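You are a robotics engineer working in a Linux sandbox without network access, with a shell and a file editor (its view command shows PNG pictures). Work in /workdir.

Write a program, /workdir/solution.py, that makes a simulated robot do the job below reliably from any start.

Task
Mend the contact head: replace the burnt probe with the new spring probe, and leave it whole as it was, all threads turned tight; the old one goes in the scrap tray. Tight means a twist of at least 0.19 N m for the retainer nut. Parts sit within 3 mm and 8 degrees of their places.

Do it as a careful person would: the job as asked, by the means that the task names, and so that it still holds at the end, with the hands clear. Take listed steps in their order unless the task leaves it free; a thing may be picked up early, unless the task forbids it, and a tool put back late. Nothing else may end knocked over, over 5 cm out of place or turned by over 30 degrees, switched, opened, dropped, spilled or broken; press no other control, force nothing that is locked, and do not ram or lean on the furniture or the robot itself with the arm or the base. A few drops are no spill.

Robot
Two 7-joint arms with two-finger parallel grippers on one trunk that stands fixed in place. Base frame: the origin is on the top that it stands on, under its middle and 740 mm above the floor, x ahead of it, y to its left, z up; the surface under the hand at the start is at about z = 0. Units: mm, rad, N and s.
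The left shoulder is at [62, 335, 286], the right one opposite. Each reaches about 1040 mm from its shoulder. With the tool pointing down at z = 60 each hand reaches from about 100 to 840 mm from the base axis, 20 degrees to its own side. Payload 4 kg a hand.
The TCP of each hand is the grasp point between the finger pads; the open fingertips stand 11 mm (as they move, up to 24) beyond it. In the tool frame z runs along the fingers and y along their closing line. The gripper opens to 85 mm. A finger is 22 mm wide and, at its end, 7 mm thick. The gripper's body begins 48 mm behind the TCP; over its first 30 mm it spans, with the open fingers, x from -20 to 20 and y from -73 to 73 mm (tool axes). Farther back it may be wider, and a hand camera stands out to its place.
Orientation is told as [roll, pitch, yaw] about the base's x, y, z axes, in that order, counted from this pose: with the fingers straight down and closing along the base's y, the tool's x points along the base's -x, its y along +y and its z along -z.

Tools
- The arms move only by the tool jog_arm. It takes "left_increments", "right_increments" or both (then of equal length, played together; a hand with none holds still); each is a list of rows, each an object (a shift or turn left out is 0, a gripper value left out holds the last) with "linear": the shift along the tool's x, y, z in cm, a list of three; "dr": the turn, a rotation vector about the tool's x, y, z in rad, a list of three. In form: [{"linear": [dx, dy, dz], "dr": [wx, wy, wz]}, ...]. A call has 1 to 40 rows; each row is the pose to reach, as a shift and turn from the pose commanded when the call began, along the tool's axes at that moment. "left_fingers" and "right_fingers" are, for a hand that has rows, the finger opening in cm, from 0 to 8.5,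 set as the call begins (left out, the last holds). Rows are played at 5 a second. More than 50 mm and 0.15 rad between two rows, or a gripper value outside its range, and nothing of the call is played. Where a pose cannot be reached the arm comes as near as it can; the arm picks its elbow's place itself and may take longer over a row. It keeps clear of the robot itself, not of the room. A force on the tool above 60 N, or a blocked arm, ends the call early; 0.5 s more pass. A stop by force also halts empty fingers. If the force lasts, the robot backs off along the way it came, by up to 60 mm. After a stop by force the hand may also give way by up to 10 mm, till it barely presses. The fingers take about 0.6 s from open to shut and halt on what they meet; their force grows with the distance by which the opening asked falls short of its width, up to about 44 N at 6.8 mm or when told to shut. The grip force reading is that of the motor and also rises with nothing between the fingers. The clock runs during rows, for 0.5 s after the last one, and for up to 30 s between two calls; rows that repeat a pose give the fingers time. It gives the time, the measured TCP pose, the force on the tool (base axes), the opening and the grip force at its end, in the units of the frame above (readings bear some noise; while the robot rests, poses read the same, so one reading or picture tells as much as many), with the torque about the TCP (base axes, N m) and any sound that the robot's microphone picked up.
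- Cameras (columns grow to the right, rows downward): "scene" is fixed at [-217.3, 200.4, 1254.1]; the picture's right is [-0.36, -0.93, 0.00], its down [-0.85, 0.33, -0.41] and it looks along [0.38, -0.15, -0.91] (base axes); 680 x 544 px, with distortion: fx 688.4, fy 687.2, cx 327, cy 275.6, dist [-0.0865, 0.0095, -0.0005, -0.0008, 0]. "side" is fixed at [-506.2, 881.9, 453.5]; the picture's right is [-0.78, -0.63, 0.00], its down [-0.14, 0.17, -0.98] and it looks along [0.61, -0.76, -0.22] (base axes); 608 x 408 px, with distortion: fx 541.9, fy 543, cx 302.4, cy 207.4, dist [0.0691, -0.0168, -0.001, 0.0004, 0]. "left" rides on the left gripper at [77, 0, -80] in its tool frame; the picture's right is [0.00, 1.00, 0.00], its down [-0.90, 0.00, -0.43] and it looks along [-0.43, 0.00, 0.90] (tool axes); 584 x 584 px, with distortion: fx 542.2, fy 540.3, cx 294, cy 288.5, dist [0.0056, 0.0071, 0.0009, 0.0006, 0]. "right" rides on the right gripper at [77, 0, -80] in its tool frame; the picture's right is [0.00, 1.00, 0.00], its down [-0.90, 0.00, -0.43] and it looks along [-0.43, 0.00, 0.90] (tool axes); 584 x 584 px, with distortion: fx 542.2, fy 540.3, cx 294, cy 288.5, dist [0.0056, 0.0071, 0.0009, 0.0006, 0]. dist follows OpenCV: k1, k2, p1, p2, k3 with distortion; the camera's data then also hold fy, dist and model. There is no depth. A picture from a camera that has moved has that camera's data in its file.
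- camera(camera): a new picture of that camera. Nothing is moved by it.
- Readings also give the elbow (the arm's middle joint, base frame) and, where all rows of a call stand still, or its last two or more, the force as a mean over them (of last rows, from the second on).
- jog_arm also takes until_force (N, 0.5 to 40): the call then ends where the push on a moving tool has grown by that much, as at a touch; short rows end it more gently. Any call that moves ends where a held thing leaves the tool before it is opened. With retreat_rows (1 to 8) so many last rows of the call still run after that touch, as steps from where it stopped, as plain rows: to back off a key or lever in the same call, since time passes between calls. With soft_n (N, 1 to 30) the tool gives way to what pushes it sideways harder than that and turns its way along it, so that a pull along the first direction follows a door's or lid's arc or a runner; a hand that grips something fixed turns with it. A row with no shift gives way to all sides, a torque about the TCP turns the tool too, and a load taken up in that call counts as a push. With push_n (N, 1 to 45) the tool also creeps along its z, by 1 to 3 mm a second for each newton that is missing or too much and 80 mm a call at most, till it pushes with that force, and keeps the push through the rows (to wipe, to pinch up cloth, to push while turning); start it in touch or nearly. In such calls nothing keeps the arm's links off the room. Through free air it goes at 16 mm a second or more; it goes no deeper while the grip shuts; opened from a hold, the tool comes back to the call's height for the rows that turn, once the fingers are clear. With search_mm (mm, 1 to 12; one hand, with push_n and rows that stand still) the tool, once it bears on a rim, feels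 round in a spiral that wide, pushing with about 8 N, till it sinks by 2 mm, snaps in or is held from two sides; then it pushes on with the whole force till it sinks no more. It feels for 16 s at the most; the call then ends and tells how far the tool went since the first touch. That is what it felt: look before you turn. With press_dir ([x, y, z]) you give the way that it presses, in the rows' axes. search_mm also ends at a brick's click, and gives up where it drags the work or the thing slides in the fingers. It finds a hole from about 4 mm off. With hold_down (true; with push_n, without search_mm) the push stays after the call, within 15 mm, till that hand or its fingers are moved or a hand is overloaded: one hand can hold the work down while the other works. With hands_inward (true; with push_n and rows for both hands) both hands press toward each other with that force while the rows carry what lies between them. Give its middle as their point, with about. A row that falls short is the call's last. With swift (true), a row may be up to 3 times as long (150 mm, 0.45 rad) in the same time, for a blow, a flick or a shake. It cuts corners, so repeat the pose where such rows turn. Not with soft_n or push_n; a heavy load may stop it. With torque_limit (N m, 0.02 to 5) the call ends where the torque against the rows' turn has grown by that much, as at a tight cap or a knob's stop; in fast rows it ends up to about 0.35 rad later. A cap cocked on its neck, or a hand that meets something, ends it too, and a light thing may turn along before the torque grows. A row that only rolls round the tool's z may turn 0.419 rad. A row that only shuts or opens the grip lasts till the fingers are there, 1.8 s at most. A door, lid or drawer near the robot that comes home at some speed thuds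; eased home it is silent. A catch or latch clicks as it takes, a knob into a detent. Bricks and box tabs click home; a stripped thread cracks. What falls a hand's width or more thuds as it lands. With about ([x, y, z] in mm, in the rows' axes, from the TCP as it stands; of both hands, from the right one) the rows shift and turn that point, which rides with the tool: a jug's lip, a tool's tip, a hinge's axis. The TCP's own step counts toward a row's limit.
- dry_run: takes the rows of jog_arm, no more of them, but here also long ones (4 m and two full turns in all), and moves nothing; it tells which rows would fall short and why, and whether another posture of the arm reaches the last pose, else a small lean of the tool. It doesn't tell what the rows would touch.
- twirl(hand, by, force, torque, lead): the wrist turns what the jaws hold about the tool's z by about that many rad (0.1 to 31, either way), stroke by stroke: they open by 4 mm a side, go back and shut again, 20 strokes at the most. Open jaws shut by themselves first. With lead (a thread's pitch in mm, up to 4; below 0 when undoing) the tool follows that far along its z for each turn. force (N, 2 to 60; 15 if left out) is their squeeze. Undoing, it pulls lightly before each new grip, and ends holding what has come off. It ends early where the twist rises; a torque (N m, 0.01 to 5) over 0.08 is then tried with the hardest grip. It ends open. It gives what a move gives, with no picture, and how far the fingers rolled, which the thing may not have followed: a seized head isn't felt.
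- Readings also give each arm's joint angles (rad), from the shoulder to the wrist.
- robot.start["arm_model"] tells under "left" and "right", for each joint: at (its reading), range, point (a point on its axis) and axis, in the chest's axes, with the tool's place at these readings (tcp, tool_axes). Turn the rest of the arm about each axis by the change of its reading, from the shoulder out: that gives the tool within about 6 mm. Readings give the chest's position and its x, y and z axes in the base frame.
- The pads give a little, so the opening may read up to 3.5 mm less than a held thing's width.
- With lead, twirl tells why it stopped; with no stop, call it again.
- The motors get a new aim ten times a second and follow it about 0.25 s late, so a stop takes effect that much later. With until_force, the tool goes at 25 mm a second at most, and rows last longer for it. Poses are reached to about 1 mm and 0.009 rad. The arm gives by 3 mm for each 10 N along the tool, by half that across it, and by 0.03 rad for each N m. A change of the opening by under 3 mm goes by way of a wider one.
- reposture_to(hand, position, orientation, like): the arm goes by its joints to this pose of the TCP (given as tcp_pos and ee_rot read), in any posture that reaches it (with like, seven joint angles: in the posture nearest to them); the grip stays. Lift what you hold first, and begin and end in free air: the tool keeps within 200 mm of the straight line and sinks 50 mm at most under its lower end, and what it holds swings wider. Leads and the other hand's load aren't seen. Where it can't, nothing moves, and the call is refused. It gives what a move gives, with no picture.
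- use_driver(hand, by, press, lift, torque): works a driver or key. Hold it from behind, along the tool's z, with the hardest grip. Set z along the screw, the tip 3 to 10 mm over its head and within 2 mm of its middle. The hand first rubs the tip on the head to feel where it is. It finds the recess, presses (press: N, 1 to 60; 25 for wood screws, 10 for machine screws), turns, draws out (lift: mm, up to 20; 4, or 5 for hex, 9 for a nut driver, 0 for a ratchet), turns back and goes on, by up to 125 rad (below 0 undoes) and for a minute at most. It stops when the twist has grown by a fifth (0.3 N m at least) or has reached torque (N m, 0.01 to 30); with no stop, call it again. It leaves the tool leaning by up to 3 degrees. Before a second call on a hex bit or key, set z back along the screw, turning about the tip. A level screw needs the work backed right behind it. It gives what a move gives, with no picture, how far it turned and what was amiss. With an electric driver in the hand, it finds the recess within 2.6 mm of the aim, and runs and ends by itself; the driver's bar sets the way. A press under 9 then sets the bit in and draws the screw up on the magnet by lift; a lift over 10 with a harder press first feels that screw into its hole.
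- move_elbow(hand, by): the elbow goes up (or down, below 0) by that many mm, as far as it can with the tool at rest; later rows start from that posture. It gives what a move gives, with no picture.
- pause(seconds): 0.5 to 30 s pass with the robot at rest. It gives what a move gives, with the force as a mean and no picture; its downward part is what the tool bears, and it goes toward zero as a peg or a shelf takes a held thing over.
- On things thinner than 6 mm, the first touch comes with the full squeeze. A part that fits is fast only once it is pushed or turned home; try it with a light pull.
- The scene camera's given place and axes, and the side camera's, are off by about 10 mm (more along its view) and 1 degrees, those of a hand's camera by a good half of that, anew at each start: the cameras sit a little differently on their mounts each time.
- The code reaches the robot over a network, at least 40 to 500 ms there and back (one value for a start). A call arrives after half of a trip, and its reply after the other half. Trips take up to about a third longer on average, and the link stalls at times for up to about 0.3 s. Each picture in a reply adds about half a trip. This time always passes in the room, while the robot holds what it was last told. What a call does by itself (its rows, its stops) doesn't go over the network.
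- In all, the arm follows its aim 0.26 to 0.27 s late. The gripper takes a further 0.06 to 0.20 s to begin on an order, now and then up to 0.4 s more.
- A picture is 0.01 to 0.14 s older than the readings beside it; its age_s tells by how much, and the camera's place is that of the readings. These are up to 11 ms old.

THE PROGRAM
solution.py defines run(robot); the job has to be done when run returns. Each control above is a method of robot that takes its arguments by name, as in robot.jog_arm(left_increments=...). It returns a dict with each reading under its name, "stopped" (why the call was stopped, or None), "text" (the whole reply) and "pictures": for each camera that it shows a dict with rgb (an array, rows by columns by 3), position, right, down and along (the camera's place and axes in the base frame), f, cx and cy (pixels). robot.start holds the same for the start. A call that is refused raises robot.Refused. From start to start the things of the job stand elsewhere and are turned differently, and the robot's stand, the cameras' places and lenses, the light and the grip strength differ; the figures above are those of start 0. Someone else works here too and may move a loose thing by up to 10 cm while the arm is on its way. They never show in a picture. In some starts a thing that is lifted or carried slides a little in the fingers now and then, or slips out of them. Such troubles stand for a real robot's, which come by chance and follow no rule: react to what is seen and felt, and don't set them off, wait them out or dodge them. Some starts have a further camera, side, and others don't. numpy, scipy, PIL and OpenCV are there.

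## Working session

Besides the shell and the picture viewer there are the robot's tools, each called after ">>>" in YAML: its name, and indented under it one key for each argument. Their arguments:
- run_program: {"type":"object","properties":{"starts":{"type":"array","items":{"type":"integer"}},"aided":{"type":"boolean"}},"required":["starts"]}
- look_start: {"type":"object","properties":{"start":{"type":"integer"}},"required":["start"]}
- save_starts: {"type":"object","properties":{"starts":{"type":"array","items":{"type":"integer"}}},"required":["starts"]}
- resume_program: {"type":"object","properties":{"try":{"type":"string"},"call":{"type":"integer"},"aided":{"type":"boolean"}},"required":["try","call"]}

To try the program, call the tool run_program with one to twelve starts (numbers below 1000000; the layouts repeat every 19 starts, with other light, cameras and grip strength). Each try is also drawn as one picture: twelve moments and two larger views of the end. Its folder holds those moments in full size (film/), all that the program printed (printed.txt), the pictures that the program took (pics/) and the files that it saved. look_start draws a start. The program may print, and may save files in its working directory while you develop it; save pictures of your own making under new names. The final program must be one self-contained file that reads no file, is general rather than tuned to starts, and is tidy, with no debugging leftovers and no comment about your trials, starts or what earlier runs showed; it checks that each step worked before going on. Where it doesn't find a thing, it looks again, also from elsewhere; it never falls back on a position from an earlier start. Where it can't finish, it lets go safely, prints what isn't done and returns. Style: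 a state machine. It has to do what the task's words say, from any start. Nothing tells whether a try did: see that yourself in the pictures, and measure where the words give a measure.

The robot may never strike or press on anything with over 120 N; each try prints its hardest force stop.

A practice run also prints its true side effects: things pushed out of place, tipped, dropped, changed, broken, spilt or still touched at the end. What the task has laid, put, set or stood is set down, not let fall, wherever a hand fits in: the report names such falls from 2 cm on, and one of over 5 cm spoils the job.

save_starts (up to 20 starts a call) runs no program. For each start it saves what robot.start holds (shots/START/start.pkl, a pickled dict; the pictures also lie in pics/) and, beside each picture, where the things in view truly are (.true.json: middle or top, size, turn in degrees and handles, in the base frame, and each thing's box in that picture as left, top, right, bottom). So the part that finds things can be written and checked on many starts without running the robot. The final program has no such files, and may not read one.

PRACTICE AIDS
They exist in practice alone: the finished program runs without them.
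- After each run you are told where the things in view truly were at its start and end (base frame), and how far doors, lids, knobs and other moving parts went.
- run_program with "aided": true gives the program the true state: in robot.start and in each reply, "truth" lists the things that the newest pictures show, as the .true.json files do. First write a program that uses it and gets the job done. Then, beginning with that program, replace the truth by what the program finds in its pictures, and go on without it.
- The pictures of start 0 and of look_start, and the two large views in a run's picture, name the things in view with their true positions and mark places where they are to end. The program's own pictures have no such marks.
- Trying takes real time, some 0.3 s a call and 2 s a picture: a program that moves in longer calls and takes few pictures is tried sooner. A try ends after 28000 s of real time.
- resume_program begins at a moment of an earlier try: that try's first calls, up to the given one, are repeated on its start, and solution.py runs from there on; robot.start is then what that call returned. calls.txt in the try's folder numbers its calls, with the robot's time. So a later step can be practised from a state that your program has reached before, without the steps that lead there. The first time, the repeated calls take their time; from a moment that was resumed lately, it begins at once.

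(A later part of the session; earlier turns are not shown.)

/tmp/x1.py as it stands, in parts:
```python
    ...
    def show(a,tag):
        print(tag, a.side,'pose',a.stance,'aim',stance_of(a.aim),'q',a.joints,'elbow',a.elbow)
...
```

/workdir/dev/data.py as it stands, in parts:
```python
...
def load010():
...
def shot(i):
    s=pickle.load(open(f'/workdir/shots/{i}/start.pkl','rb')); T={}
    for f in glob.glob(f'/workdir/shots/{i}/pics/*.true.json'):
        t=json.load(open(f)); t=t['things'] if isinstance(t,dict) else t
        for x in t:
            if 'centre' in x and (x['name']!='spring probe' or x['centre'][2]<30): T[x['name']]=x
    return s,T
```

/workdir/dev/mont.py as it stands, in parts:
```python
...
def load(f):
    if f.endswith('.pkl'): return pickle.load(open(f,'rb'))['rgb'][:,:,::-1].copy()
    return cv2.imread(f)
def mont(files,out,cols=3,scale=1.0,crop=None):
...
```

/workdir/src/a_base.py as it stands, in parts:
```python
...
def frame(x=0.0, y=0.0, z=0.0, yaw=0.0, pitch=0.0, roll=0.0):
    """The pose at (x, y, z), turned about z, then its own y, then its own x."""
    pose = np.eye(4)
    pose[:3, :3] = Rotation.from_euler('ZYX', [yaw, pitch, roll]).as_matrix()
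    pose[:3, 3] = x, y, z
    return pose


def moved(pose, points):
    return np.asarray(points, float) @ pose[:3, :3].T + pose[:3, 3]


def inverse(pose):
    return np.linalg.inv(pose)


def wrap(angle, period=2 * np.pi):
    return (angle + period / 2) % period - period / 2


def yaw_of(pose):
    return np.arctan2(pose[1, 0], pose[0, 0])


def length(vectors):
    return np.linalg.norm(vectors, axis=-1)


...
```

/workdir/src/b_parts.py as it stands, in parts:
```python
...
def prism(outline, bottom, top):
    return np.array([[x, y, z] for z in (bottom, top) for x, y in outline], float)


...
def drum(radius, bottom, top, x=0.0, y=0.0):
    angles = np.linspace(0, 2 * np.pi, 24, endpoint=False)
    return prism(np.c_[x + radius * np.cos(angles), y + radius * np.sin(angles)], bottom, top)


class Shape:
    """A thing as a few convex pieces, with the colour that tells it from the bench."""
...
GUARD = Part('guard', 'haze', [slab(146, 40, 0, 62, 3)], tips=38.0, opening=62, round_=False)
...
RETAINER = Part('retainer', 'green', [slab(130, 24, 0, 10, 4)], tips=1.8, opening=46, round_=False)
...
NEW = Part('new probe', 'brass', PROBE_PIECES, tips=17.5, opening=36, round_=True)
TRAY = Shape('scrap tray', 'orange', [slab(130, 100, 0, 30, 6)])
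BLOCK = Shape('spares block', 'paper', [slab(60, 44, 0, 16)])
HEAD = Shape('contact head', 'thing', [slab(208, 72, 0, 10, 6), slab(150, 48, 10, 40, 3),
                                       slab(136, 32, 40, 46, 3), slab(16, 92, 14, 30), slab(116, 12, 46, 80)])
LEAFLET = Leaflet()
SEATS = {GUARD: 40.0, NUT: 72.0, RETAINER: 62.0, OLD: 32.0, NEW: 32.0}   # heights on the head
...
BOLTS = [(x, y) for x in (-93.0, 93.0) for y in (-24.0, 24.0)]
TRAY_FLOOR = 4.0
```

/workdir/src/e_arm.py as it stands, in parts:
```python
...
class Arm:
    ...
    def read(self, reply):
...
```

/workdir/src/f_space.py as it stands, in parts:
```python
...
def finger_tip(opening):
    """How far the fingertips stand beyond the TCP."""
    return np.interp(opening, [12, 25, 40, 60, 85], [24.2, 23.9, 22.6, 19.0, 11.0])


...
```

```bash
cd /workdir/src; cat > c_view.py <<'E'
# ---------------------------------------------------------------- pictures

def ramp(values, zero, one):
    return np.clip((values - zero) / (one - zero), 0, 1)


def camera_pose(picture):
    pose = np.eye(4)
    pose[:3, :3] = Rotation.from_matrix(np.transpose([picture[key] for key in ('right', 'down', 'along')])).as_matrix()
    pose[:3, 3] = picture['position']
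    return pose


def sample(image, pixels):
    """The image's values at these (column, row) places; zero outside it."""
    flat = np.nan_to_num(pixels.reshape(-1, 2), nan=-9).astype(np.float32)
    padded = np.pad(flat, ((0, -len(flat) % 512), (0, 0))).reshape(-1, 512, 2)
    return cv2.remap(image, padded, None, cv2.INTER_LINEAR).ravel()[:len(flat)].reshape(pixels.shape[:-1])


def finger_pieces(opening):
    """The parts of the gripper that its own camera sees, in the tool frame."""
    side, tip = opening / 2, finger_tip(opening)
    right = [prism([(x, y) for x in (-11.5, 11.5) for y in (side, side + 8)], tip - 40, tip + 1),
             np.r_[prism([(x, side + y) for x in (-12, 12) for y in (8, 13)], tip - 40, tip - 8),
                   prism([(x, side + y) for x in (-14, 14) for y in (3, 22)], tip - 50, tip - 32)],
             np.r_[prism([(x, side + y) for x in (-20, 20) for y in (3, 26)], tip - 60, tip - 38),
                   prism([(x, y) for x in (-20, 20) for y in (20, 78)], -70, tip - 70)]]
    return right + [piece * [1, -1, 1] for piece in right]


class View:
    """A picture with its camera, and its colours as measured against the blue bench mat."""

    def __init__(self, picture, arm=None):
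        self.arm = arm
        self.given = camera_pose(picture)
        self.tool, self.opening = (arm.pose.copy(), arm.width) if arm else (None, None)
        self.focal = np.array([picture['f'], picture.get('fy', picture['f'])])
        self.centre = np.array([picture['cx'], picture['cy']])
        self.distortion = picture.get('dist', [0] * 5)
        logs = np.log(cv2.GaussianBlur(picture['rgb'].astype(np.float32), (0, 0), 0.7) + 6)
        red, green, blue = np.moveaxis(logs, -1, 0)
        warm, verdant, light = (red - blue) / 2, green - (red + blue) / 2, logs.mean(-1)
        mat = warm < min(-0.085, np.percentile(warm, 10) + 0.05)
        if mat.mean() < 0.01:
            mat = warm <= np.percentile(warm, 1)
        self.warm, self.verdant, self.light = (
            (image - np.median(image[mat])).astype(np.float16) for image in (warm, verdant, light))

    @property
    def camera(self):
        return self.tool @ self.arm.mount if self.arm else self.given

    def colour(self, name):
        """How well each pixel matches a colour, from 0 to 1."""
        warm, verdant, light = (image.astype(np.float32) for image in (self.warm, self.verdant, self.light))
        neutral = ramp(np.abs(verdant), 0.09, 0.05) * ramp(warm, 0.4, 0.3)
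        return {'bench': lambda: ramp(np.hypot(warm, verdant), 0.1, 0.04),
                'thing': lambda: ramp(warm, 0.01, 0.17),
                'haze': lambda: ramp(warm, 0.01, 0.07) * neutral,
                'grey': lambda: ramp(warm, 0.02, 0.14) * neutral * ramp(light, -1.1, -0.8),
                'paper': lambda: ramp(warm, 0.03, 0.18) * neutral * ramp(light, -0.6, -0.3),
                'green': lambda: ramp(verdant, 0.02, 0.14) * ramp(warm, 0.5, 0.38),
                'brass': lambda: ramp(verdant, 0.02, 0.12) * ramp(warm, 0.08, 0.25),
                'orange': lambda: ramp(warm, 0.15, 0.55) * ramp(verdant, 0.12, 0.05),
                'dark': lambda: ramp(light, 0.2, -1.2)}[name]()

    def pixels(self, points):
        """Where points given in the camera's frame appear; nan far outside the picture."""
        flat = points[..., :2] / np.maximum(points[..., 2:], 1)
        x, y, square = flat[..., 0], flat[..., 1], (flat ** 2).sum(-1)
        k1, k2, p1, p2, k3 = self.distortion
        near = np.minimum(square, 0.8)
        gain = 1 + near * (k1 + near * (k2 + near * k3))
        shift = np.stack([2 * p1 * x * y + p2 * (square + 2 * x * x), p1 * (square + 2 * y * y) + 2 * p2 * x * y], -1)
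        return (flat * gain[..., None] + shift * (square < 0.8)[..., None]) * self.focal + self.centre

    def project(self, points):
        return self.pixels(moved(inverse(self.camera), points))

    def cover(self, pieces, margin=0):
        """A mask of what convex pieces, given in the base frame, cover in the picture."""
        mask = np.zeros(self.warm.shape, np.uint8)
        for piece in pieces:
            points = moved(inverse(self.camera), piece)
            ahead = points[:, 2] > 20
            cuts = [a + (b - a) * (a[2] - 20) / (a[2] - b[2]) for a in points[ahead] for b in points[~ahead]]
            if ahead.any():
                corners = np.round(self.pixels(np.array([*points[ahead], *cuts]))).astype(np.int32)
                cv2.fillConvexPoly(mask, cv2.convexHull(corners), 1)
        return cv2.dilate(mask, np.ones((2 * margin + 1, 2 * margin + 1), np.uint8))

    def open_to_view(self, hiding=(), margin=3):
        """1 where neither the camera's own fingers nor the hiding pieces show."""
        fingers = [moved(self.tool, piece) for piece in finger_pieces(self.opening)] if self.arm else []
        return (1 - self.cover([*fingers, *hiding], margin)).astype(np.float32)


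E
cat > d_fit.py <<'E'
# ---------------------------------------------------------------- finding things in pictures

def inner_points(pieces):
    """Points well inside convex pieces."""
    points = []
    for piece in pieces:
        middle = piece.mean(0)
        corners = piece[::max(1, len(piece) // 12)]
        points += [middle + (corners - middle) * share for share in (0.35, 0.75)]
    return np.concatenate(points)


def outer_points(pieces, margin):
    """Points on the bench that ring the footprint of convex pieces."""
    footprint = np.concatenate(pieces)[:, :2]
    angles = np.linspace(0, 2 * np.pi, 16, endpoint=False)
    grown = (footprint[:, None] + margin * np.c_[np.cos(angles), np.sin(angles)]).reshape(-1, 2)
    ring = cv2.convexHull(grown.astype(np.float32))[:, 0]
    ring = np.r_[ring, ring[:1]]
    way = np.r_[0, np.cumsum(length(np.diff(ring, axis=0)))]
    marks = np.linspace(0, way[-1], 24, endpoint=False)
    return np.c_[np.interp(marks, way, ring[:, 0]), np.interp(marks, way, ring[:, 1]), np.zeros(24)]


def search(views, marks, centre, radius, step, yaws, hiding=()):
    """Slide and turn a pattern over the bench; gives its best pose and score.

    Each mark is (points, colour, weight). A mark adds its weight times the mean
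    match at those of its points that are seen, less where few of them are.
    """
    border = int(max(length(points[:, :2]).max() for points, _, _ in marks) / step) + 2
    count = 2 * int(radius / step) + 1
    ticks = (np.arange(count + 2 * border) - border - count // 2) * step
    grid = np.stack(np.meshgrid(centre[0] + ticks, centre[1] + ticks, indexing='ij'), -1)
    masks = [view.open_to_view(hiding) for view in views]
    colours = {name: [view.colour(name) * mask for view, mask in zip(views, masks)]
               for name in {colour for _, colour, _ in marks}}
    layers = {}

    def layer(colour, height):
        if (colour, height) not in layers:
            points = np.concatenate([grid, np.full(grid.shape[:2] + (1,), height)], -1)
            places = [view.project(points) for view in views]
            seen = sum(sample(mask, place) for mask, place in zip(masks, places))
            match = sum(sample(image, place) for image, place in zip(colours[colour], places))
            layers[colour, height] = np.stack([match / np.maximum(seen, 1), np.minimum(seen, 1)])
        return layers[colour, height]

    best = -np.inf, None
    for yaw in yaws:
        score = 0
        for points, colour, weight in marks:
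            cells = np.round(moved(frame(yaw=yaw), points) / step).astype(int)
            match, seen = sum(layer(colour, k * step)[:, border + i:, border + j:][:, :count, :count]
                              for i, j, k in cells) / len(cells)
            score = score + weight * match / np.maximum(seen, 0.6)
        i, j = np.unravel_index(score.argmax(), score.shape)
        if score[i, j] > best[0]:
            best = score[i, j], frame(*grid[border + i, border + j], yaw=yaw)
    return best[1], best[0]


def outline(view, pieces, to_camera):
    """Points on the outline of convex pieces: in their own frame, in the picture, and the outward normals."""
    flats = [view.pixels(moved(to_camera, piece)).astype(np.float32) for piece in pieces]
    orders = [cv2.convexHull(flat, returnPoints=False)[:, 0] for flat in flats]
    points, normals = [], []
    for index, (piece, flat, order) in enumerate(zip(pieces, flats, orders)):
        following = np.roll(order, -1)
        edges = flat[following] - flat[order]
        way = np.r_[0, np.cumsum(length(edges))]
        count = int(np.clip(way[-1] / 4, 16, 160))
        marks = (np.arange(count) + 0.5) * way[-1] / count
        edge = np.searchsorted(way, marks) - 1
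        share = ((marks - way[edge]) / length(edges)[edge])[:, None]
        normal = edges[edge, ::-1] * [1, -1] / length(edges)[edge, None]
        places = flat[order[edge]] + share * edges[edge]
        others = [flats[k][orders[k]] for k in range(len(pieces)) if k != index]
        bare = [all(cv2.pointPolygonTest(hull, tuple(map(float, place)), True) < -1 for hull in others)
                for place in places]
        points.append((piece[order[edge]] * (1 - share) + piece[following[edge]] * share)[bare])
        normals.append(normal[bare])
    points = np.concatenate(points)
    return points, view.pixels(moved(to_camera, points)), np.concatenate(normals)


def edges(image, mask, places, normals, reach):
    """How far out along its normal each place has a falling edge, whether it has one, whether it is in view."""
    offsets = np.arange(-reach - 2.5, reach + 2.6, 0.5)
    profiles = sample(image, places[:, None] + offsets[:, None] * normals[:, None])
    sums = np.cumsum(np.pad(profiles, ((0, 0), (1, 0))), axis=1)
    fall = (sums[:, 5:-6] - sums[:, :-11] - sums[:, 11:] + sums[:, 6:-5]) / 5
    offsets = offsets[5:-5]
    peak = np.clip((fall * (1 - 0.4 * np.abs(offsets) / reach)).argmax(1), 1, len(offsets) - 2)
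    before, top, after = (fall[np.arange(len(fall)), peak + k] for k in (-1, 0, 1))
    offset = offsets[peak] + 0.5 * np.clip((after - before) / np.maximum(2 * (2 * top - before - after), 1e-6), -1, 1)
    shown = [sample(mask, places + normals * shift[:, None]) > 0.99 for shift in (0 * offset, offset - 3, offset + 3)]
    return offset, (top > 0.15) & np.all(shown, axis=0), shown[0]


def align(targets, to_camera, spread, reaches):
    """Fit outlines to colour edges; gives the parameters and the share of the outline that fits.

    Each target is (view, pieces, colour image, mask). to_camera(parameters, view)
    is the pose of the pieces in the camera's frame. The parameters start at zero
    and are expected within their spread.
    """
    spread = np.asarray(spread, float)
    parameters, share = np.zeros(len(spread)), 0.0
    views = list({id(target[0]): target[0] for target in targets}.values())
    for reach in reaches:
        matches, expected = [], 0
        for view, pieces, image, mask in targets:
            points, places, normals = outline(view, pieces, to_camera(parameters, view))
            offset, found, shown = edges(image, mask, places, normals, reach)
            matches.append((view, points[found], (places + normals * offset[:, None])[found], normals[found]))
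            expected += shown.sum()
        if sum(len(match[1]) for match in matches) < 12:
            return parameters, 0.0

        def misfit(values):
            poses = {id(view): to_camera(values, view) for view in views}
            return np.concatenate([((view.pixels(moved(poses[id(view)], points)) - places) * normals).sum(1)
                                   for view, points, places, normals in matches] + [values / spread])

        solution = least_squares(misfit, parameters, x_scale=spread, loss='soft_l1', f_scale=max(0.5, reach / 8),
                                 max_nfev=15)
        parameters = solution.x
        share = (np.abs(solution.fun[:-len(spread)]) < 2).sum() / max(expected, 1)
    return parameters, share


def refine(shape, pose, views, hiding=(), spread=(10, 10, 0.2), reaches=(12, 6, 3)):
    """Shift and turn a shape that rests on a level surface till it fits the pictures."""
    def placed(values):
        return frame(*pose[:2, 3] + values[:2], yaw=values[2]) @ frame(*-pose[:2, 3]) @ pose

    targets = [(view, shape.pieces, view.colour(shape.colour), view.open_to_view(hiding)) for view in views]
    values, share = align(targets, lambda values, view: inverse(view.camera) @ placed(values), spread, reaches)
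    return placed(values), share


def head_marks():
    top = [(x, y, 72) for x in (-58, -40, -20, 20, 40, 58) for y in (-6, 6)]
    rim = [(x, y, 10) for x in (-98, -60, -25, 25, 60, 98) for y in (-30, 30)] + [(-98, 0, 10), (98, 0, 10)]
    return [(np.array(top, float), 'green', 0.45), (np.array(rim, float), 'thing', 0.2),
            (outer_points(HEAD.pieces[:1], 16), 'bench', 0.35)]


def leaflet_marks():
    face = moved(LEAFLET.sheet, [(x, 0, z) for x in np.linspace(-195, 195, 7) for z in (14, 70, 160, 270)])
    foot = moved(LEAFLET.sheet, [(x, 0, 14) for x in np.linspace(-198, 198, 15)])
    ahead = np.array([(x, -14, 0) for x in np.linspace(-198, 198, 15)] + [(x, 10, 0) for x in (-226, 226)] * 2, float)
    return [(face, 'thing', 0.3), (face, 'bench', -0.6), (foot, 'paper', 0.4), (foot, 'bench', -0.4),
            (ahead, 'bench', 0.3), (ahead, 'paper', -0.4)]


def plain_marks(shape, rest=np.eye(4)):
    pieces = [moved(rest, piece) for piece in shape.pieces]
    return [(inner_points(pieces), shape.colour, 1.0), (outer_points(pieces, 9), shape.colour, -1.0)]


def calibrate(arm, head, views, hiding):
    """Fit the hand camera's mount and the head's place to the bolts and the plate's edge.

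    hiding are the pieces, in the head's frame, that may cover these.
    """
    mount = arm.mount

    def poses(values):
        return (mount @ frame(*values[:6]), head @ frame(values[6], values[7], yaw=values[8]))

    def to_camera(values, view):
        new_mount, new_head = poses(values)
        return inverse(view.tool @ new_mount) @ new_head

    targets = []
    for view in views:
        mask = view.open_to_view([moved(head, piece) for piece in hiding], 4)
        targets += [(view, HEAD.pieces[:1], view.colour('thing'), mask)]
        targets += [(view, [drum(BOLT_RADIUS, 10, 10, x, y)], view.colour('dark'), mask) for x, y in BOLTS]
    values, share = align(targets, to_camera, [6, 6, 6, 0.02, 0.02, 0.02, 6, 6, 0.03], (5, 3, 2))
    return *poses(values), share


E
sed -i 's/^TRAY_FLOOR = 4.0/BOLT_RADIUS = 5.1\nTRAY_FLOOR = 4.0/' b_parts.py
cat > /workdir/dev/lib.py <<'E'
import sys; sys.path.insert(0,'/workdir/dev')
from data import *
import os
_src=''.join(open('/workdir/src/'+f).read() for f in sorted(os.listdir('/workdir/src')) if f[1]=='_' and f.endswith('.py'))
open('/tmp/_sol.py','w').write(_src)
exec(compile(_src,'/tmp/_sol.py','exec'))
import mont
NOMINAL=np.eye(4); NOMINAL[:3,:3]=Cn; NOMINAL[:3,3]=cn
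class FakeArm:
    def __init__(s): s.mount=NOMINAL.copy()
def mkview(x,arm):
    arm.pose=x['tool']; arm.width=x['width']; v=View(x['picture'],arm); v.rgb=x['picture']['rgb']; v.x=x; return v
def draw(v,items,im=None):
    im=v.rgb[:,:,::-1].copy() if im is None else im
    for pieces,pose in items:
        for p in pieces:
            f=v.project(moved(pose,p)).astype(np.float32); h=cv2.convexHull(f)
            cv2.polylines(im,[np.round(h*16).astype(np.int32)],True,(0,0,255),1,cv2.LINE_AA,4)
    return im
E
cat > /tmp/t.py <<'E'
exec(open('/workdir/dev/lib.py').read())
import time
for i in range(19):
    s,T=shot(i); c=T['probe retainer']['centre']; y=np.radians(T['probe retainer']['yaw']); out=[]
    t=time.time()
    for name,p in s['pictures'].items():
        v=View(p)
        pose,sc=search([v],head_marks(),(400,0),640,5,np.arange(0,np.pi,0.1))
        out.append('%s %.2f e%4.0f a%5.2f'%(name,sc,length(pose[:2,3]-c[:2]),wrap(yaw_of(pose)-y,np.pi)))
    print(i,' | '.join(out),round(time.time()-t,1))
E
python3 /tmp/t.py
```

```text
0 scene 0.97 e  25 a 0.03 | right 0.63 e 326 a-0.07 | left 0.63 e 358 a-0.27 | side 0.75 e  11 a 0.03 1.4
1 scene 0.90 e  27 a-0.07 | right 0.64 e 163 a 0.03 | left 0.44 e 172 a 0.13 | side 0.79 e  16 a-0.07 1.4
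2 scene 0.91 e  30 a 0.03 | right 0.60 e 349 a 0.03 | left 0.38 e 171 a-1.37 | side 0.83 e  16 a 0.03 1.3
3 scene 0.85 e  40 a 0.10 | right 0.74 e   7 a-0.04 | left 0.91 e   5 a-0.04 | side 0.83 e   7 a-0.04 1.3
4 scene 0.97 e  27 a 0.00 | right 0.88 e  16 a 0.00 | left 0.81 e   0 a-0.04 | side 0.84 e  10 a 0.00 1.4
5 scene 0.88 e  28 a 0.04 | right 0.44 e 405 a 0.99 | left 0.47 e 349 a-0.46 | side 0.84 e   7 a 0.04 1.3
6 scene 0.93 e  22 a 0.00 | right 0.93 e  11 a-0.04 | left 0.83 e   7 a-0.04 | side 0.85 e  11 a-0.04 1.3
7 scene 0.91 e  35 a-0.07 | right 0.55 e 370 a-0.57 | left 0.51 e 276 a-0.07 | side 0.71 e   5 a 0.03 1.3
8 scene 0.79 e  46 a-0.07 | right 0.58 e 446 a-0.07 | left 0.41 e 311 a 0.23 | side 0.73 e  25 a 0.13 1.1
9 scene 0.95 e  11 a 0.00 | right 0.94 e   7 a 0.10 | left 0.94 e   7 a-0.04 | side 0.77 e  29 a 0.00 1.0
10 scene 0.96 e   5 a-0.07 | right 0.64 e 359 a-0.27 | left 0.88 e  11 a 0.03 | side 0.77 e  25 a 0.03 1.0
11 scene 0.91 e   5 a-0.07 | right 0.63 e 322 a-0.47 | left 0.50 e 214 a-0.27 | side 0.82 e  40 a 0.03 0.9
12 scene 0.95 e  27 a 0.03 | right 0.63 e 372 a-0.47 | left 0.51 e 245 a 1.53 | side 0.74 e  29 a-0.17 1.0
13 scene 0.95 e  14 a-0.07 | right 0.59 e 363 a-0.27 | left 0.49 e 234 a 0.13 | side 0.87 e  10 a-0.07 0.9
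14 scene 0.97 e  10 a 0.03 | right 0.66 e 305 a 0.03 | left 0.52 e 217 a 0.23 | side 0.79 e  11 a-0.07 1.0
15 scene 0.96 e  14 a 0.00 | right 0.42 e 210 a-0.84 | left 0.90 e  10 a 0.00 | side 0.83 e  29 a-0.04 0.9
16 scene 0.95 e   7 a 0.03 | right 0.66 e 375 a-0.27 | left 0.50 e 215 a 0.03 | side 0.79 e  11 a 0.03 0.9
17 scene 0.97 e  20 a-0.07 | right 0.67 e 388 a-0.27 | left 0.44 e 239 a 0.13 | side 0.75 e  15 a 0.03 1.0
18 scene 0.96 e   0 a 0.00 | right 0.48 e 325 a 0.40 | left 0.92 e   7 a-0.04 | side 0.87 e  14 a-0.04 1.0
```

```bash
cd /workdir/src; python3 - <<'E'
s=open('d_fit.py').read()
s=s.replace("""    return [(np.array(top, float), 'green', 0.45), (np.array(rim, float), 'thing', 0.2),
            (outer_points(HEAD.pieces[:1], 16), 'bench', 0.35)]""","""    ring = outer_points(HEAD.pieces[:1], 16)
    return [(np.array(top, float), 'green', 0.45), (np.array(rim, float), 'thing', 0.2),
            (ring, 'bench', 0.35), (ring, 'paper', -0.35)]""")
open('d_fit.py','w').write(s)
E
cat > /tmp/t.py <<'E'
exec(open('/workdir/dev/lib.py').read())
import time
D=load010(); ims=[]
def err(a,b,per=np.pi): return np.r_[a[:2,3]-b[:2,3],np.degrees(wrap(yaw_of(a)-yaw_of(b),per))]
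for s,xs in D.items():
    t=time.time()
    W=xs[-1]['where']; arm=FakeArm(); V=[mkview(x,arm) for x in xs]; S=V[:3]; H=W['contact head']
    head,sc=search(S[:1],head_marks(),H[:2,3]+[20,-30],120,3,np.arange(0,np.pi,0.05))
    hiding=HEAD.pieces[1:4]+[moved(frame(z=62),RETAINER.pieces[0])]
    plate=Shape('p','thing',HEAD.pieces[:1])
    h2,sh=refine(plate,head,S[:1])
    C=[v for v in V if v.x['tag']=='cal']
    print(s,'search',err(head,H),round(sc,2),'refine',err(h2,H),round(sh,2))
    for n in (1,2,4,9):
        arm.mount,h2,sh=calibrate(arm,h2,S+C[:n],hiding)
    d=inverse(NOMINAL)@arm.mount
    print('    cal',err(h2,H),round(sh,2),'mount',d[:3,3],Rotation.from_matrix(d[:3,:3]).as_rotvec()*100,round(time.time()-t,1))
    hp=[moved(h2,p) for p in HEAD.pieces]+[moved(h2@frame(z=40),GUARD.pieces[0])]
    lf,sc=search(S,leaflet_marks(),h2[:2,3],420,10,np.arange(0,2*np.pi,0.07),hp)
    l2,sh=refine(LEAFLET,lf,S,hp,(30,30,0.1),(24,10,4))
    e=lambda p:(lambda q:np.r_[q[:2,3],np.degrees(yaw_of(q))])(inverse(W['leaflet'])@p)
    print('    leaflet',e(lf),round(sc,2),e(l2),round(sh,2),round(time.time()-t,1))
    hp+= [moved(l2,LEAFLET.pieces[0])]
    o=''
    for shp,step in ((TRAY,5),(BLOCK,4),(NEW,3)):
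        p,sc=search(S,plain_marks(shp),h2[:2,3],420,step,np.arange(0,np.pi,0.15) if shp is not NEW else [0],hp)
        p2,sh=refine(shp,p,S,hp)
        o+='  %s %.2f %s %.2f'%(shp.name,sc,err(p2,W[shp.name])[:3 if shp is not NEW else 2],sh)
        hp+=[moved(p2,shp.pieces[0])]
    print('  ',o,round(time.time()-t,1))
E
python3 /tmp/t.py
```

```text
19 search [-1.    0.   -1.19] 0.98 refine [-1.79  0.14 -0.59] 0.97
    cal [-0.1   0.04 -0.04] 0.88 mount [ 1.28 -2.49 -7.47] [-0.43  0.06 -1.06] 5.5
    leaflet [10.53  5.8   0.74] 0.84 [-0.31  2.01 -0.15] 1.0 6.2
     scrap tray 0.93 [-0.55 -0.65 -0.11] 0.98  spares block 1.00 [-0.22  0.34  0.11] 0.94  new probe 0.80 [ 0.39 -0.84] 0.97 7.9
20 search [-4.   -6.   -1.19] 0.96 refine [-6.28 -4.13 -0.21] 0.68
    cal [-6.26 -6.4   0.02] 0.45 mount [ 10.02   4.66 -10.24] [ 0.55 -2.13 -0.51] 6.2
    leaflet [ 7.92 -4.13  0.74] 0.97 [ 6.5  -6.91 -0.25] 0.77 6.9
     scrap tray 0.92 [-5.44 -7.15  0.22] 1.00  spares block 1.00 [-6.2  -6.7  -0.17] 0.91  new probe 0.78 [-5.87 -7.11] 0.70 8.4
21 search [ 2.   -6.   -1.19] 0.98 refine [-2.08 -9.24  0.38] 0.49
    cal [-0.05  0.25  0.01] 0.9 mount [-0.53 -1.65 14.95] [ 1.07 -0.43  0.52] 5.8
    leaflet [3.34 5.37 1.76] 0.93 [-0.67  2.27 -0.34] 0.8 6.3
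     scrap tray 0.92 [ 0.11 -0.18 -0.03] 0.84  spares block 1.00 [ 0.03  0.7  -0.11] 0.97  new probe 0.82 [0.09 1.12] 0.96 7.4
22 search [8. 6. 0.] 0.97 refine [6.22 4.19 0.25] 0.98
    cal [-0.17  0.07  0.04] 0.94 mount [-3.63  5.2   1.55] [-0.62  0.88  0.35] 4.1
    leaflet [ 1.08 -3.46 -1.  ] 0.99 [0.63 1.01 0.48] 0.86 4.5
     scrap tray 0.99 [-0.51  0.13 -0.02] 0.86  spares block 1.00 [-0.93 -0.21 -0.  ] 0.89  new probe 0.80 [-0.61 -0.65] 0.97 5.6
24 search [ 2.   -3.   -0.35] 0.98 refine [-2.37 -2.61 -0.47] 0.98
    cal [-0.21 -0.26 -0.  ] 0.89 mount [-0.62 -3.74  1.46] [-0.18  0.56 -0.99] 3.6
    leaflet [11.74  0.36 -2.15] 0.86 [1.55 2.08 0.24] 0.82 4.2
     scrap tray 0.97 [ 0.28  0.05 -0.04] 0.87  spares block 1.00 [0.18 0.79 0.23] 0.92  new probe 0.91 [0.59 0.69] 1.00 5.3
25 search [5. 3. 0.] 0.92 refine [ 4.43  1.95 -0.1 ] 0.81
    cal [ 3.4  3.7 -0.1] 0.63 mount [-13.1    2.99 -13.72] [0.35 2.22 0.37] 3.7
    leaflet [ 9.95  1.13 -0.96] 0.95 [ 3.83  2.48 -0.1 ] 0.83 4.1
     scrap tray 0.99 [ 3.67  2.76 -0.25] 0.86  spares block 1.00 [ 0.9   4.54 -0.57] 0.92  new probe 0.85 [3.6  3.65] 0.95 5.2
27 search [-1.   -3.   -1.19] 0.99 refine [-2.1  -3.23  0.73] 0.72
    cal [ 0.08  0.04 -0.03] 0.88 mount [ 1.27 -5.85  5.62] [-0.53 -0.19  1.21] 3.5
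    leaflet [-0.7   4.01 -0.25] 0.83 [-0.62  2.03  0.11] 0.91 3.9
     scrap tray 0.93 [-0.13 -0.29 -0.02] 0.86  spares block 1.00 [-0.01 -0.    0.17] 0.89  new probe 0.82 [ 0.05 -0.07] 1.00 5.0
30 search [-1.   -3.   -1.19] 0.97 refine [-4.06 -3.18  0.11] 0.97
    cal [-0.17 -0.04  0.01] 0.88 mount [ 0.05 -5.2  -1.  ] [-0.18  0.39  0.03] 3.4
    leaflet [ 9.24 -2.38  0.69] 0.93 [2.09 1.64 0.44] 0.96 3.8
     scrap tray 0.92 [-0.23 -0.35  0.02] 0.85  spares block 1.00 [-0.27 -0.04  0.24] 0.91  new probe 0.79 [-0.49  0.48] 0.96 4.9
31 search [-1.    9.   -1.19] 0.95 refine [-3.65  8.37  0.25] 0.98
    cal [ 0.06 -0.    0.  ] 0.89 mount [ 4.73  2.45 -0.5 ] [-0.75  0.67  0.32] 4.4
    leaflet [-6.15  3.8  -1.3 ] 0.93 [-0.97  1.78 -0.19] 0.87 4.9
     scrap tray 0.90 [ 0.11 -0.85  0.16] 0.88  spares block 0.95 [-0.25 -0.51  0.02] 0.97  new probe 0.81 [ 0.1  -0.17] 0.88 6.0
33 search [ 2.    3.   -1.19] 0.98 refine [0.67 3.21 0.12] 0.98
    cal [ 0.12 -0.    0.04] 0.87 mount [ 2.02 -1.12 -1.74] [-1.07 -0.23  0.  ] 3.6
    leaflet [7.85 3.98 0.76] 0.93 [-0.61  1.67 -0.12] 0.93 4.0
     scrap tray 0.93 [ 0.19 -0.76 -0.03] 0.85  spares block 1.00 [-0.07 -0.13  0.27] 0.89  new probe 0.79 [ 0.82 -0.41] 0.76 5.1
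34 search [2. 9. 0.] 0.96 refine [-1.72  7.23  0.58] 0.98
    cal [-0.04 -0.17 -0.08] 0.94 mount [ 8.33  1.89 -2.07] [-0.4  -0.36  1.12] 3.8
    leaflet [-4.3  -0.21  0.95] 1.0 [0.36 1.32 0.38] 0.87 4.3
     scrap tray 0.98 [-0.32 -0.37 -0.09] 0.86  spares block 1.00 [-0.76 -0.07 -0.11] 0.90  new probe 0.71 [-0.05  0.03] 1.00 5.3
35 search [-4.    0.   -1.19] 0.96 refine [-4.81  0.85  0.14] 0.4
    cal [-0.09  0.03 -0.02] 0.89 mount [ 2.96 -1.63  8.94] [-0.26  0.3   0.16] 4.0
    leaflet [ 5.46 -3.46  0.72] 0.89 [-0.51  1.73  0.45] 0.9 4.4
     scrap tray 0.92 [-0.11 -1.03  0.02] 0.85  spares block 1.00 [-0.35  0.4   0.19] 0.95  new probe 0.81 [-0.08 -0.31] 0.92 5.5
```

```bash
cd /workdir/src; python3 - <<'E'
s=open('d_fit.py').read()
i=s.index('def calibrate(')
s=s[:i]+'''def calibrate(arm, head, views):
    """Fit the hand camera's mount and the head's place to views of the head from several sides.

    The head's whole outline gives a first fit, its bolts and its plate's edge the fine one.
    """
    mount, retainer = arm.mount, moved(frame(z=SEATS[RETAINER]), RETAINER.pieces[0])
    spread = [10, 10, 15, 0.02, 0.02, 0.02, 10, 10, 0.03]

    def poses(values):
        return mount @ frame(*values[:6]), head @ frame(values[6], values[7], yaw=values[8])

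    def to_camera(values, view):
        new_mount, new_head = poses(values)
        return inverse(view.tool @ new_mount) @ new_head

    targets = [(view, HEAD.pieces[:2] + [retainer], view.colour('thing'), view.open_to_view(margin=12))
               for view in views]
    mount, head = poses(align(targets, to_camera, spread, (40, 30, 20, 10, 5))[0])
    arm.mount, targets = mount, []
    for view in views:
        mask = view.open_to_view([moved(head, piece) for piece in HEAD.pieces[1:] + [retainer]], 4)
        targets += [(view, HEAD.pieces[:1], view.colour('thing'), mask)]
        targets += [(view, [drum(BOLT_RADIUS, 10, 10, x, y)], view.colour('dark'), mask) for x, y in BOLTS]
    values, share = align(targets, to_camera, spread, (5, 3, 2))
    arm.mount, head = poses(values)
    return head, share


'''
open('d_fit.py','w').write(s)
E
cat > /tmp/t.py <<'E'
exec(open('/workdir/dev/lib.py').read())
import time
D=load010(); ims=[]; keep={}
def err(a,b,per=np.pi): return np.r_[a[:2,3]-b[:2,3],np.degrees(wrap(yaw_of(a)-yaw_of(b),per))]
for s,xs in D.items():
    W=xs[-1]['where']; arm=FakeArm(); V=[mkview(x,arm) for x in xs]; S=V[:3]; H=W['contact head']
    head,sc=search(S[:1],head_marks(),H[:2,3]+[20,-30],120,3,np.arange(0,np.pi,0.05))
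    C=[v for v in V if v.x['tag']=='cal']; o=''
    for sub in (S[:1]+C[::2],S[:1]+C[1::2],S+C):
        t=time.time()
        arm.mount=NOMINAL.copy()
        h2,sh=calibrate(arm,head,sub)
        d=inverse(NOMINAL)@arm.mount
        tcp=moved(NOMINAL@inverse(arm.mount),[[0,0,60]])[0]
        o+=' | %s %.2f tcp %s %.1f'%(err(h2,H),sh,tcp,time.time()-t)
    print(s,o); keep[s]=(arm.mount,h2)
    if s in(20,21,25,35): ims+=[draw(v,[(HEAD.pieces[:3]+[drum(5.1,10,10,x,y) for x,y in BOLTS],h2),(RETAINER.pieces,h2@frame(z=62))]) for v in C[1:3]]
pickle.dump(keep,open('/tmp/cal010.pkl','wb'))
mont.mont(ims,'/workdir/v/m.png',4,0.85)
E
python3 /tmp/t.py
```

```text
19  | [0.67 0.19 1.76] 0.85 tcp [-5.72 -2.94 66.27] 0.9 | [-0.08 -0.13 -0.83] 0.94 tcp [-4.31 -1.31 65.42] 0.6 | [-0.1   0.04 -0.04] 0.88 tcp [-4.81 -1.51 66.03] 1.7
20  | [0.01 0.36 0.47] 0.85 tcp [-10.33  -3.6   68.64] 1.0 | [-0.29 -0.14  0.16] 0.96 tcp [-8.97 -3.32 67.83] 0.8 | [-0.19  0.06  0.  ] 0.88 tcp [-9.75 -3.32 68.09] 2.0
21  | [ 0.09  0.2  -0.05] 0.89 tcp [ 2.95  1.25 45.21] 1.1 | [-0.17  0.38 -1.3 ] 0.95 tcp [ 4.19  1.22 44.68] 0.8 | [-0.05  0.25  0.01] 0.90 tcp [ 3.63  1.22 45.01] 2.1
22  | [-0.2   0.   -0.32] 0.96 tcp [ 6.06  2.61 61.68] 0.8 | [-0.16  0.03  0.22] 0.95 tcp [ 7.54  2.28 61.08] 0.6 | [-0.2   0.05  0.05] 0.93 tcp [ 6.26  2.26 61.38] 1.5
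24  | [ 0.06 -0.39  0.13] 0.93 tcp [-2.75 -0.34 57.44] 0.8 | [-0.37 -0.25  0.04] 0.85 tcp [-3.13 -0.58 56.91] 0.8 | [-0.21 -0.26  0.  ] 0.88 tcp [-2.49 -0.39 57.21] 1.7
25  | [0.08 0.21 0.4 ] 0.97 tcp [-5.51  2.26 74.56] 0.8 | [0.14 0.13 0.04] 0.88 tcp [-0.96  2.56 73.93] 0.8 | [0.03 0.33 0.04] 0.87 tcp [-5.43  2.16 74.35] 1.7
27  | [ 0.1   0.14 -0.2 ] 0.79 tcp [-3.5  -0.7  52.74] 1.1 | [0.01 0.03 0.49] 0.96 tcp [-1.53 -1.01 52.53] 0.7 | [ 0.08  0.04 -0.03] 0.88 tcp [-2.15 -0.8  52.82] 2.0
30  | [0.69 0.17 1.19] 0.83 tcp [-5.81 -1.76 58.91] 0.8 | [-0.22 -0.18 -0.26] 0.94 tcp [-3.99 -0.71 58.56] 0.6 | [-0.17 -0.04  0.01] 0.87 tcp [-4.87 -0.69 58.81] 1.5
31  | [ 0.07  0.02 -0.24] 0.87 tcp [ 2.89 -5.6  62.28] 1.0 | [ 0.01 -0.12 -0.33] 0.92 tcp [ 4.97 -5.56 61.42] 0.8 | [ 0.07 -0.03  0.03] 0.93 tcp [ 3.55 -5.75 61.99] 2.0
33  | [-0.01  0.13 -0.5 ] 0.81 tcp [-1.51 -1.4  61.91] 1.0 | [ 0.12 -0.02 -1.23] 0.93 tcp [ 1.34 -1.78 61.31] 0.8 | [ 0.13 -0.01  0.04] 0.92 tcp [-0.22 -1.65 61.92] 2.0
34  | [ 0.09 -0.26 -0.14] 0.94 tcp [ 1.16 -7.85 63.56] 0.8 | [-0.28 -0.17 -1.23] 0.90 tcp [ 2.09 -7.18 62.55] 0.8 | [-0.04 -0.17 -0.08] 0.94 tcp [ 1.29 -7.67 62.96] 1.8
35  | [-0.23  0.15 -0.08] 0.86 tcp [ 1.54 -3.55 51.23] 1.1 | [-0.09  0.11  1.47] 0.94 tcp [ 4.28 -3.44 51.01] 0.8 | [-0.09  0.03 -0.01] 0.89 tcp [ 2.75 -3.39 51.4 ] 1.9
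```

View /workdir/v/m.png

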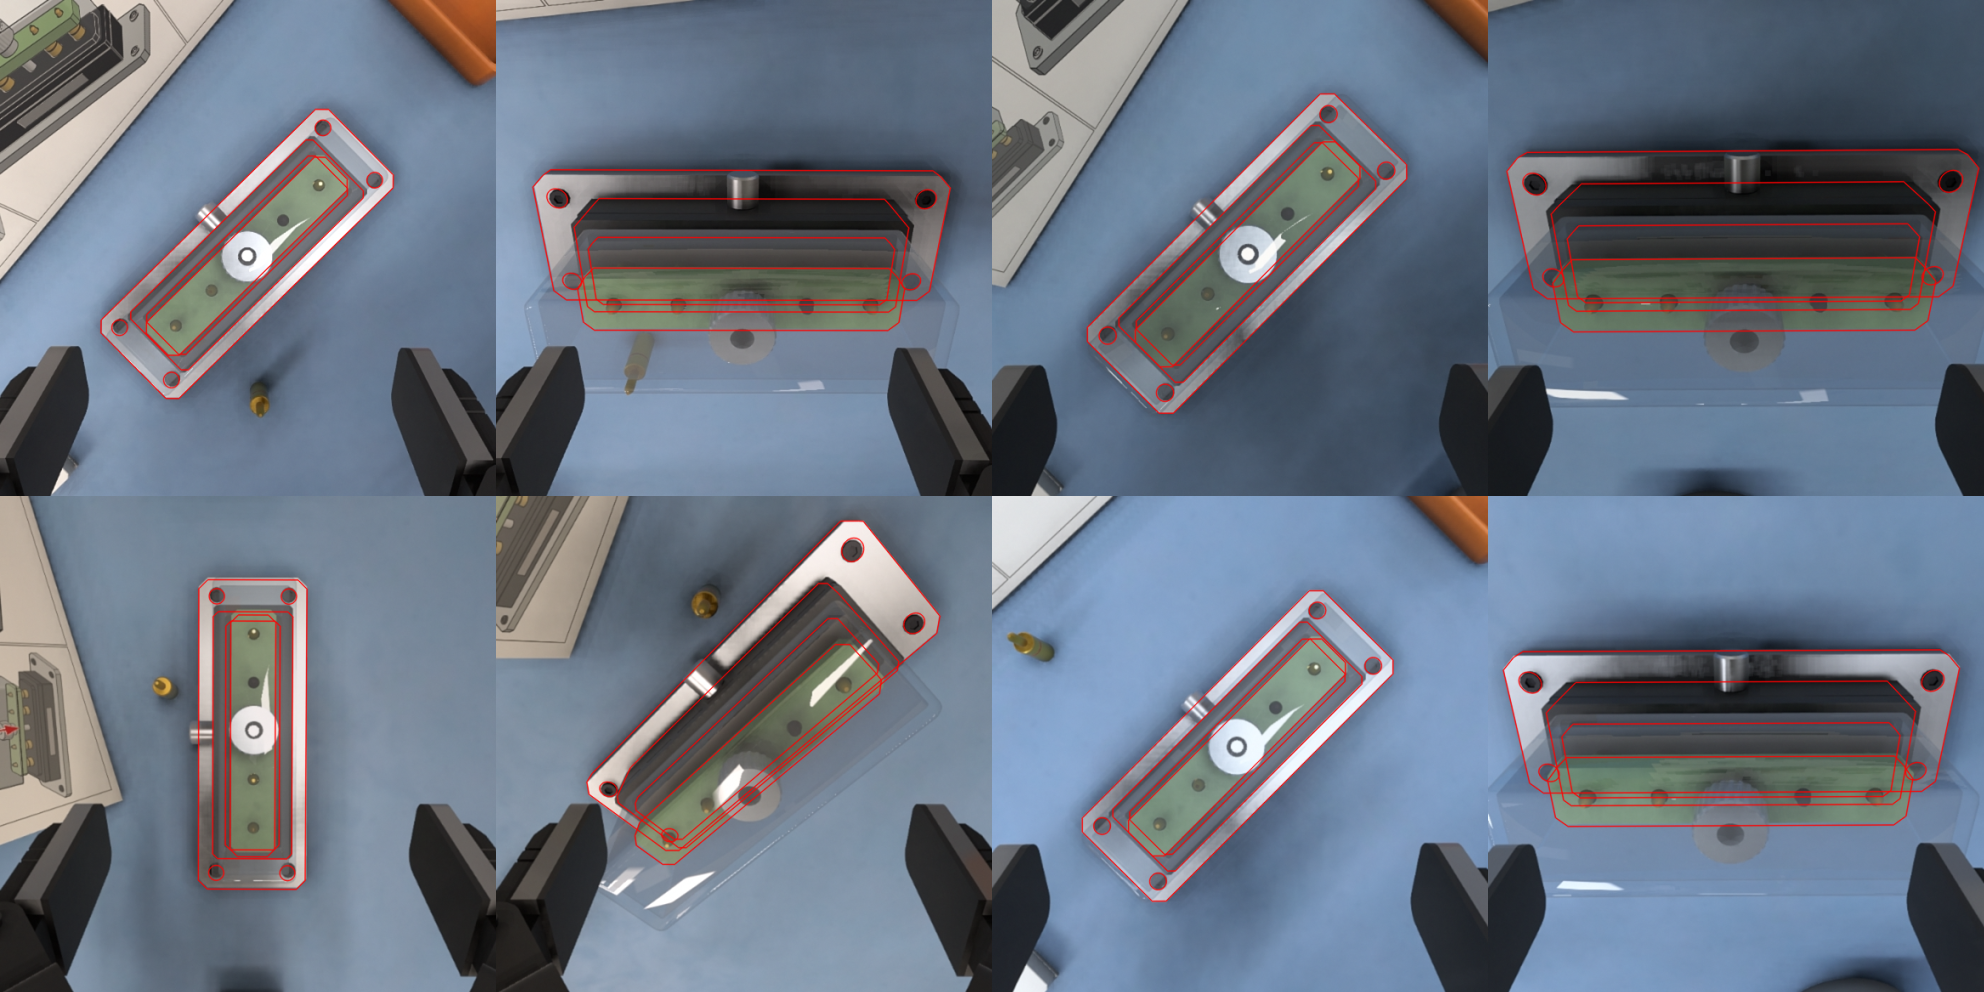

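```bash
cd /workdir; cat > /tmp/t.py <<'E'
exec(open('/workdir/dev/lib.py').read())
D=load010(); keep=pickle.load(open('/tmp/cal010.pkl','rb')); out=[]
for s,xs in list(D.items()):
    W=xs[-1]['where']; arm=FakeArm(); V=[mkview(x,arm) for x in xs if x['tag'] in('survey','cal')]; H=W['contact head']
    arm.mount,head=keep[s]; mount=arm.mount.copy()
    retainer=moved(frame(z=62),RETAINER.pieces[0]); M=[]
    for v in V:
        mask=v.open_to_view([moved(head,p) for p in HEAD.pieces[1:]+[retainer]],7); tc=inverse(v.camera)@head
        for kind,pc,img,mk,c in [('p',HEAD.pieces[:1],v.colour('thing'),mask,0)]+[('b',[drum(5.1,10,10,x,y)],v.colour('dark'),mask,(x,y,10)) for x,y in BOLTS]+[('r',[retainer],v.colour('green'),v.open_to_view([moved(head,drum(14,72,95))]),0)]:
            P,pl,n=outline(v,pc,tc); o,f,_=edges(img,mk,pl,n,3)
            M.append((v,kind,P[f],(pl+n*o[:,None])[f],n[f],np.array(c)))
    def res(q):
        m=mount@frame(*q[:6]); h=head@frame(q[6],q[7],0,q[8]); r=[]
        for v,k,P,pl,n,c in M:
            if k=='p': Q=P+np.sign(P)*[q[9],q[10],0]+(P[:,2:]/10)*[0,0,q[11]]; b=q[20]
            elif k=='b': Q=P+np.sign(c)*[q[12],q[13],q[14]]+(P-c)*q[15]/5.1; b=0
            else: Q=P+np.sign(P)*[0,0,0]+[q[18],q[19],0]; b=q[16]
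            r.append(((v.pixels(moved(inverse(v.tool@m)@h,Q))-pl)*n).sum(1)+b)
        return np.r_[np.concatenate(r),q*0.01]
    f=least_squares(res,np.zeros(21),loss='soft_l1',f_scale=0.5,x_scale=np.r_[1,1,1,.01,.01,.01,1,1,.01,np.ones(12)])
    q=f.x; print(s,'mount',q[:3],'head',(head@frame(q[6],q[7]))[:2,3]-H[:2,3],'plate',q[9:12],q[20].round(2),'bolt',q[12:16],'ret',q[[16,18,19]],'mad',np.median(np.abs(f.fun)).round(2)); out.append(q)
print(np.median(out,0))
E
python3 /tmp/t.py
```

```text
19 mount [-0.19  1.07 -0.64] head [-0.1   0.09] plate [-0.37 -0.27  0.47] 1.0 bolt [-0.96 -0.05  1.19 -0.35] ret [ 0.33  0.04 -0.1 ] mad 0.3
20 mount [-0.15  1.17 -0.29] head [-0.23  0.04] plate [-0.52 -0.36  1.03] 0.76 bolt [-1.   -0.03  1.11 -0.25] ret [ 0.19  0.07 -0.02] mad 0.31
21 mount [ 0.07  0.72 -0.37] head [-0.09  0.25] plate [-0.45 -0.26  0.74] 0.89 bolt [-0.81  0.02  0.93 -0.19] ret [ 0.31 -0.01 -0.04] mad 0.29
22 mount [-0.38  1.58  0.32] head [-0.14 -0.06] plate [-1.32 -0.99  2.61] 1.49 bolt [-1.22 -0.09  1.38 -0.3 ] ret [ 0.06 -0.04  0.12] mad 0.36
24 mount [ 0.08  0.85 -0.63] head [-0.19 -0.41] plate [-0.3  -0.34  0.9 ] 1.06 bolt [-1.    0.    1.01 -0.35] ret [ 0.36  0.08 -0.04] mad 0.41
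25 mount [-0.81  2.04 -0.05] head [-0.02  0.21] plate [-1.47 -1.16  4.47] 1.39 bolt [-1.33 -0.15  2.24 -0.39] ret [0.16 0.08 0.06] mad 0.56
27 mount [-0.02  1.18 -0.28] head [0.05 0.05] plate [-0.61 -0.28  1.11] 0.78 bolt [-0.95 -0.03  1.17 -0.17] ret [ 0.3   0.07 -0.05] mad 0.22
30 mount [-0.08  0.99 -0.34] head [-0.17  0.02] plate [-0.32 -0.19  0.35] 0.82 bolt [-1.06 -0.07  1.34 -0.3 ] ret [ 0.32 -0.03 -0.07] mad 0.28
31 mount [ 0.06  1.82 -0.21] head [-0.01 -0.11] plate [-1.24 -0.71  2.04] 1.5 bolt [-0.96 -0.02  1.25 -0.29] ret [ 0.28  0.09 -0.08] mad 0.32
33 mount [ 0.07  1.69 -0.59] head [ 0.04 -0.01] plate [-1.23 -0.69  2.24] 1.59 bolt [-0.88 -0.02  1.19 -0.38] ret [ 0.35  0.09 -0.06] mad 0.32
34 mount [-0.44  1.79 -0.03] head [-0.07 -0.29] plate [-1.04 -0.8   2.79] 1.13 bolt [-1.14 -0.02  1.33 -0.29] ret [ 0.17 -0.02  0.06] mad 0.33
35 mount [-0.16  1.7  -0.34] head [-0.16  0.03] plate [-1.03 -0.55  2.06] 1.14 bolt [-0.8   0.04  0.97 -0.19] ret [ 0.3   0.07 -0.07] mad 0.32
[-0.11  1.38 -0.32  0.    0.    0.   -0.    0.03 -0.   -0.82 -0.45  1.57 -0.98 -0.02  1.19 -0.29  0.3  -0.    0.07 -0.04  1.1 ]
```

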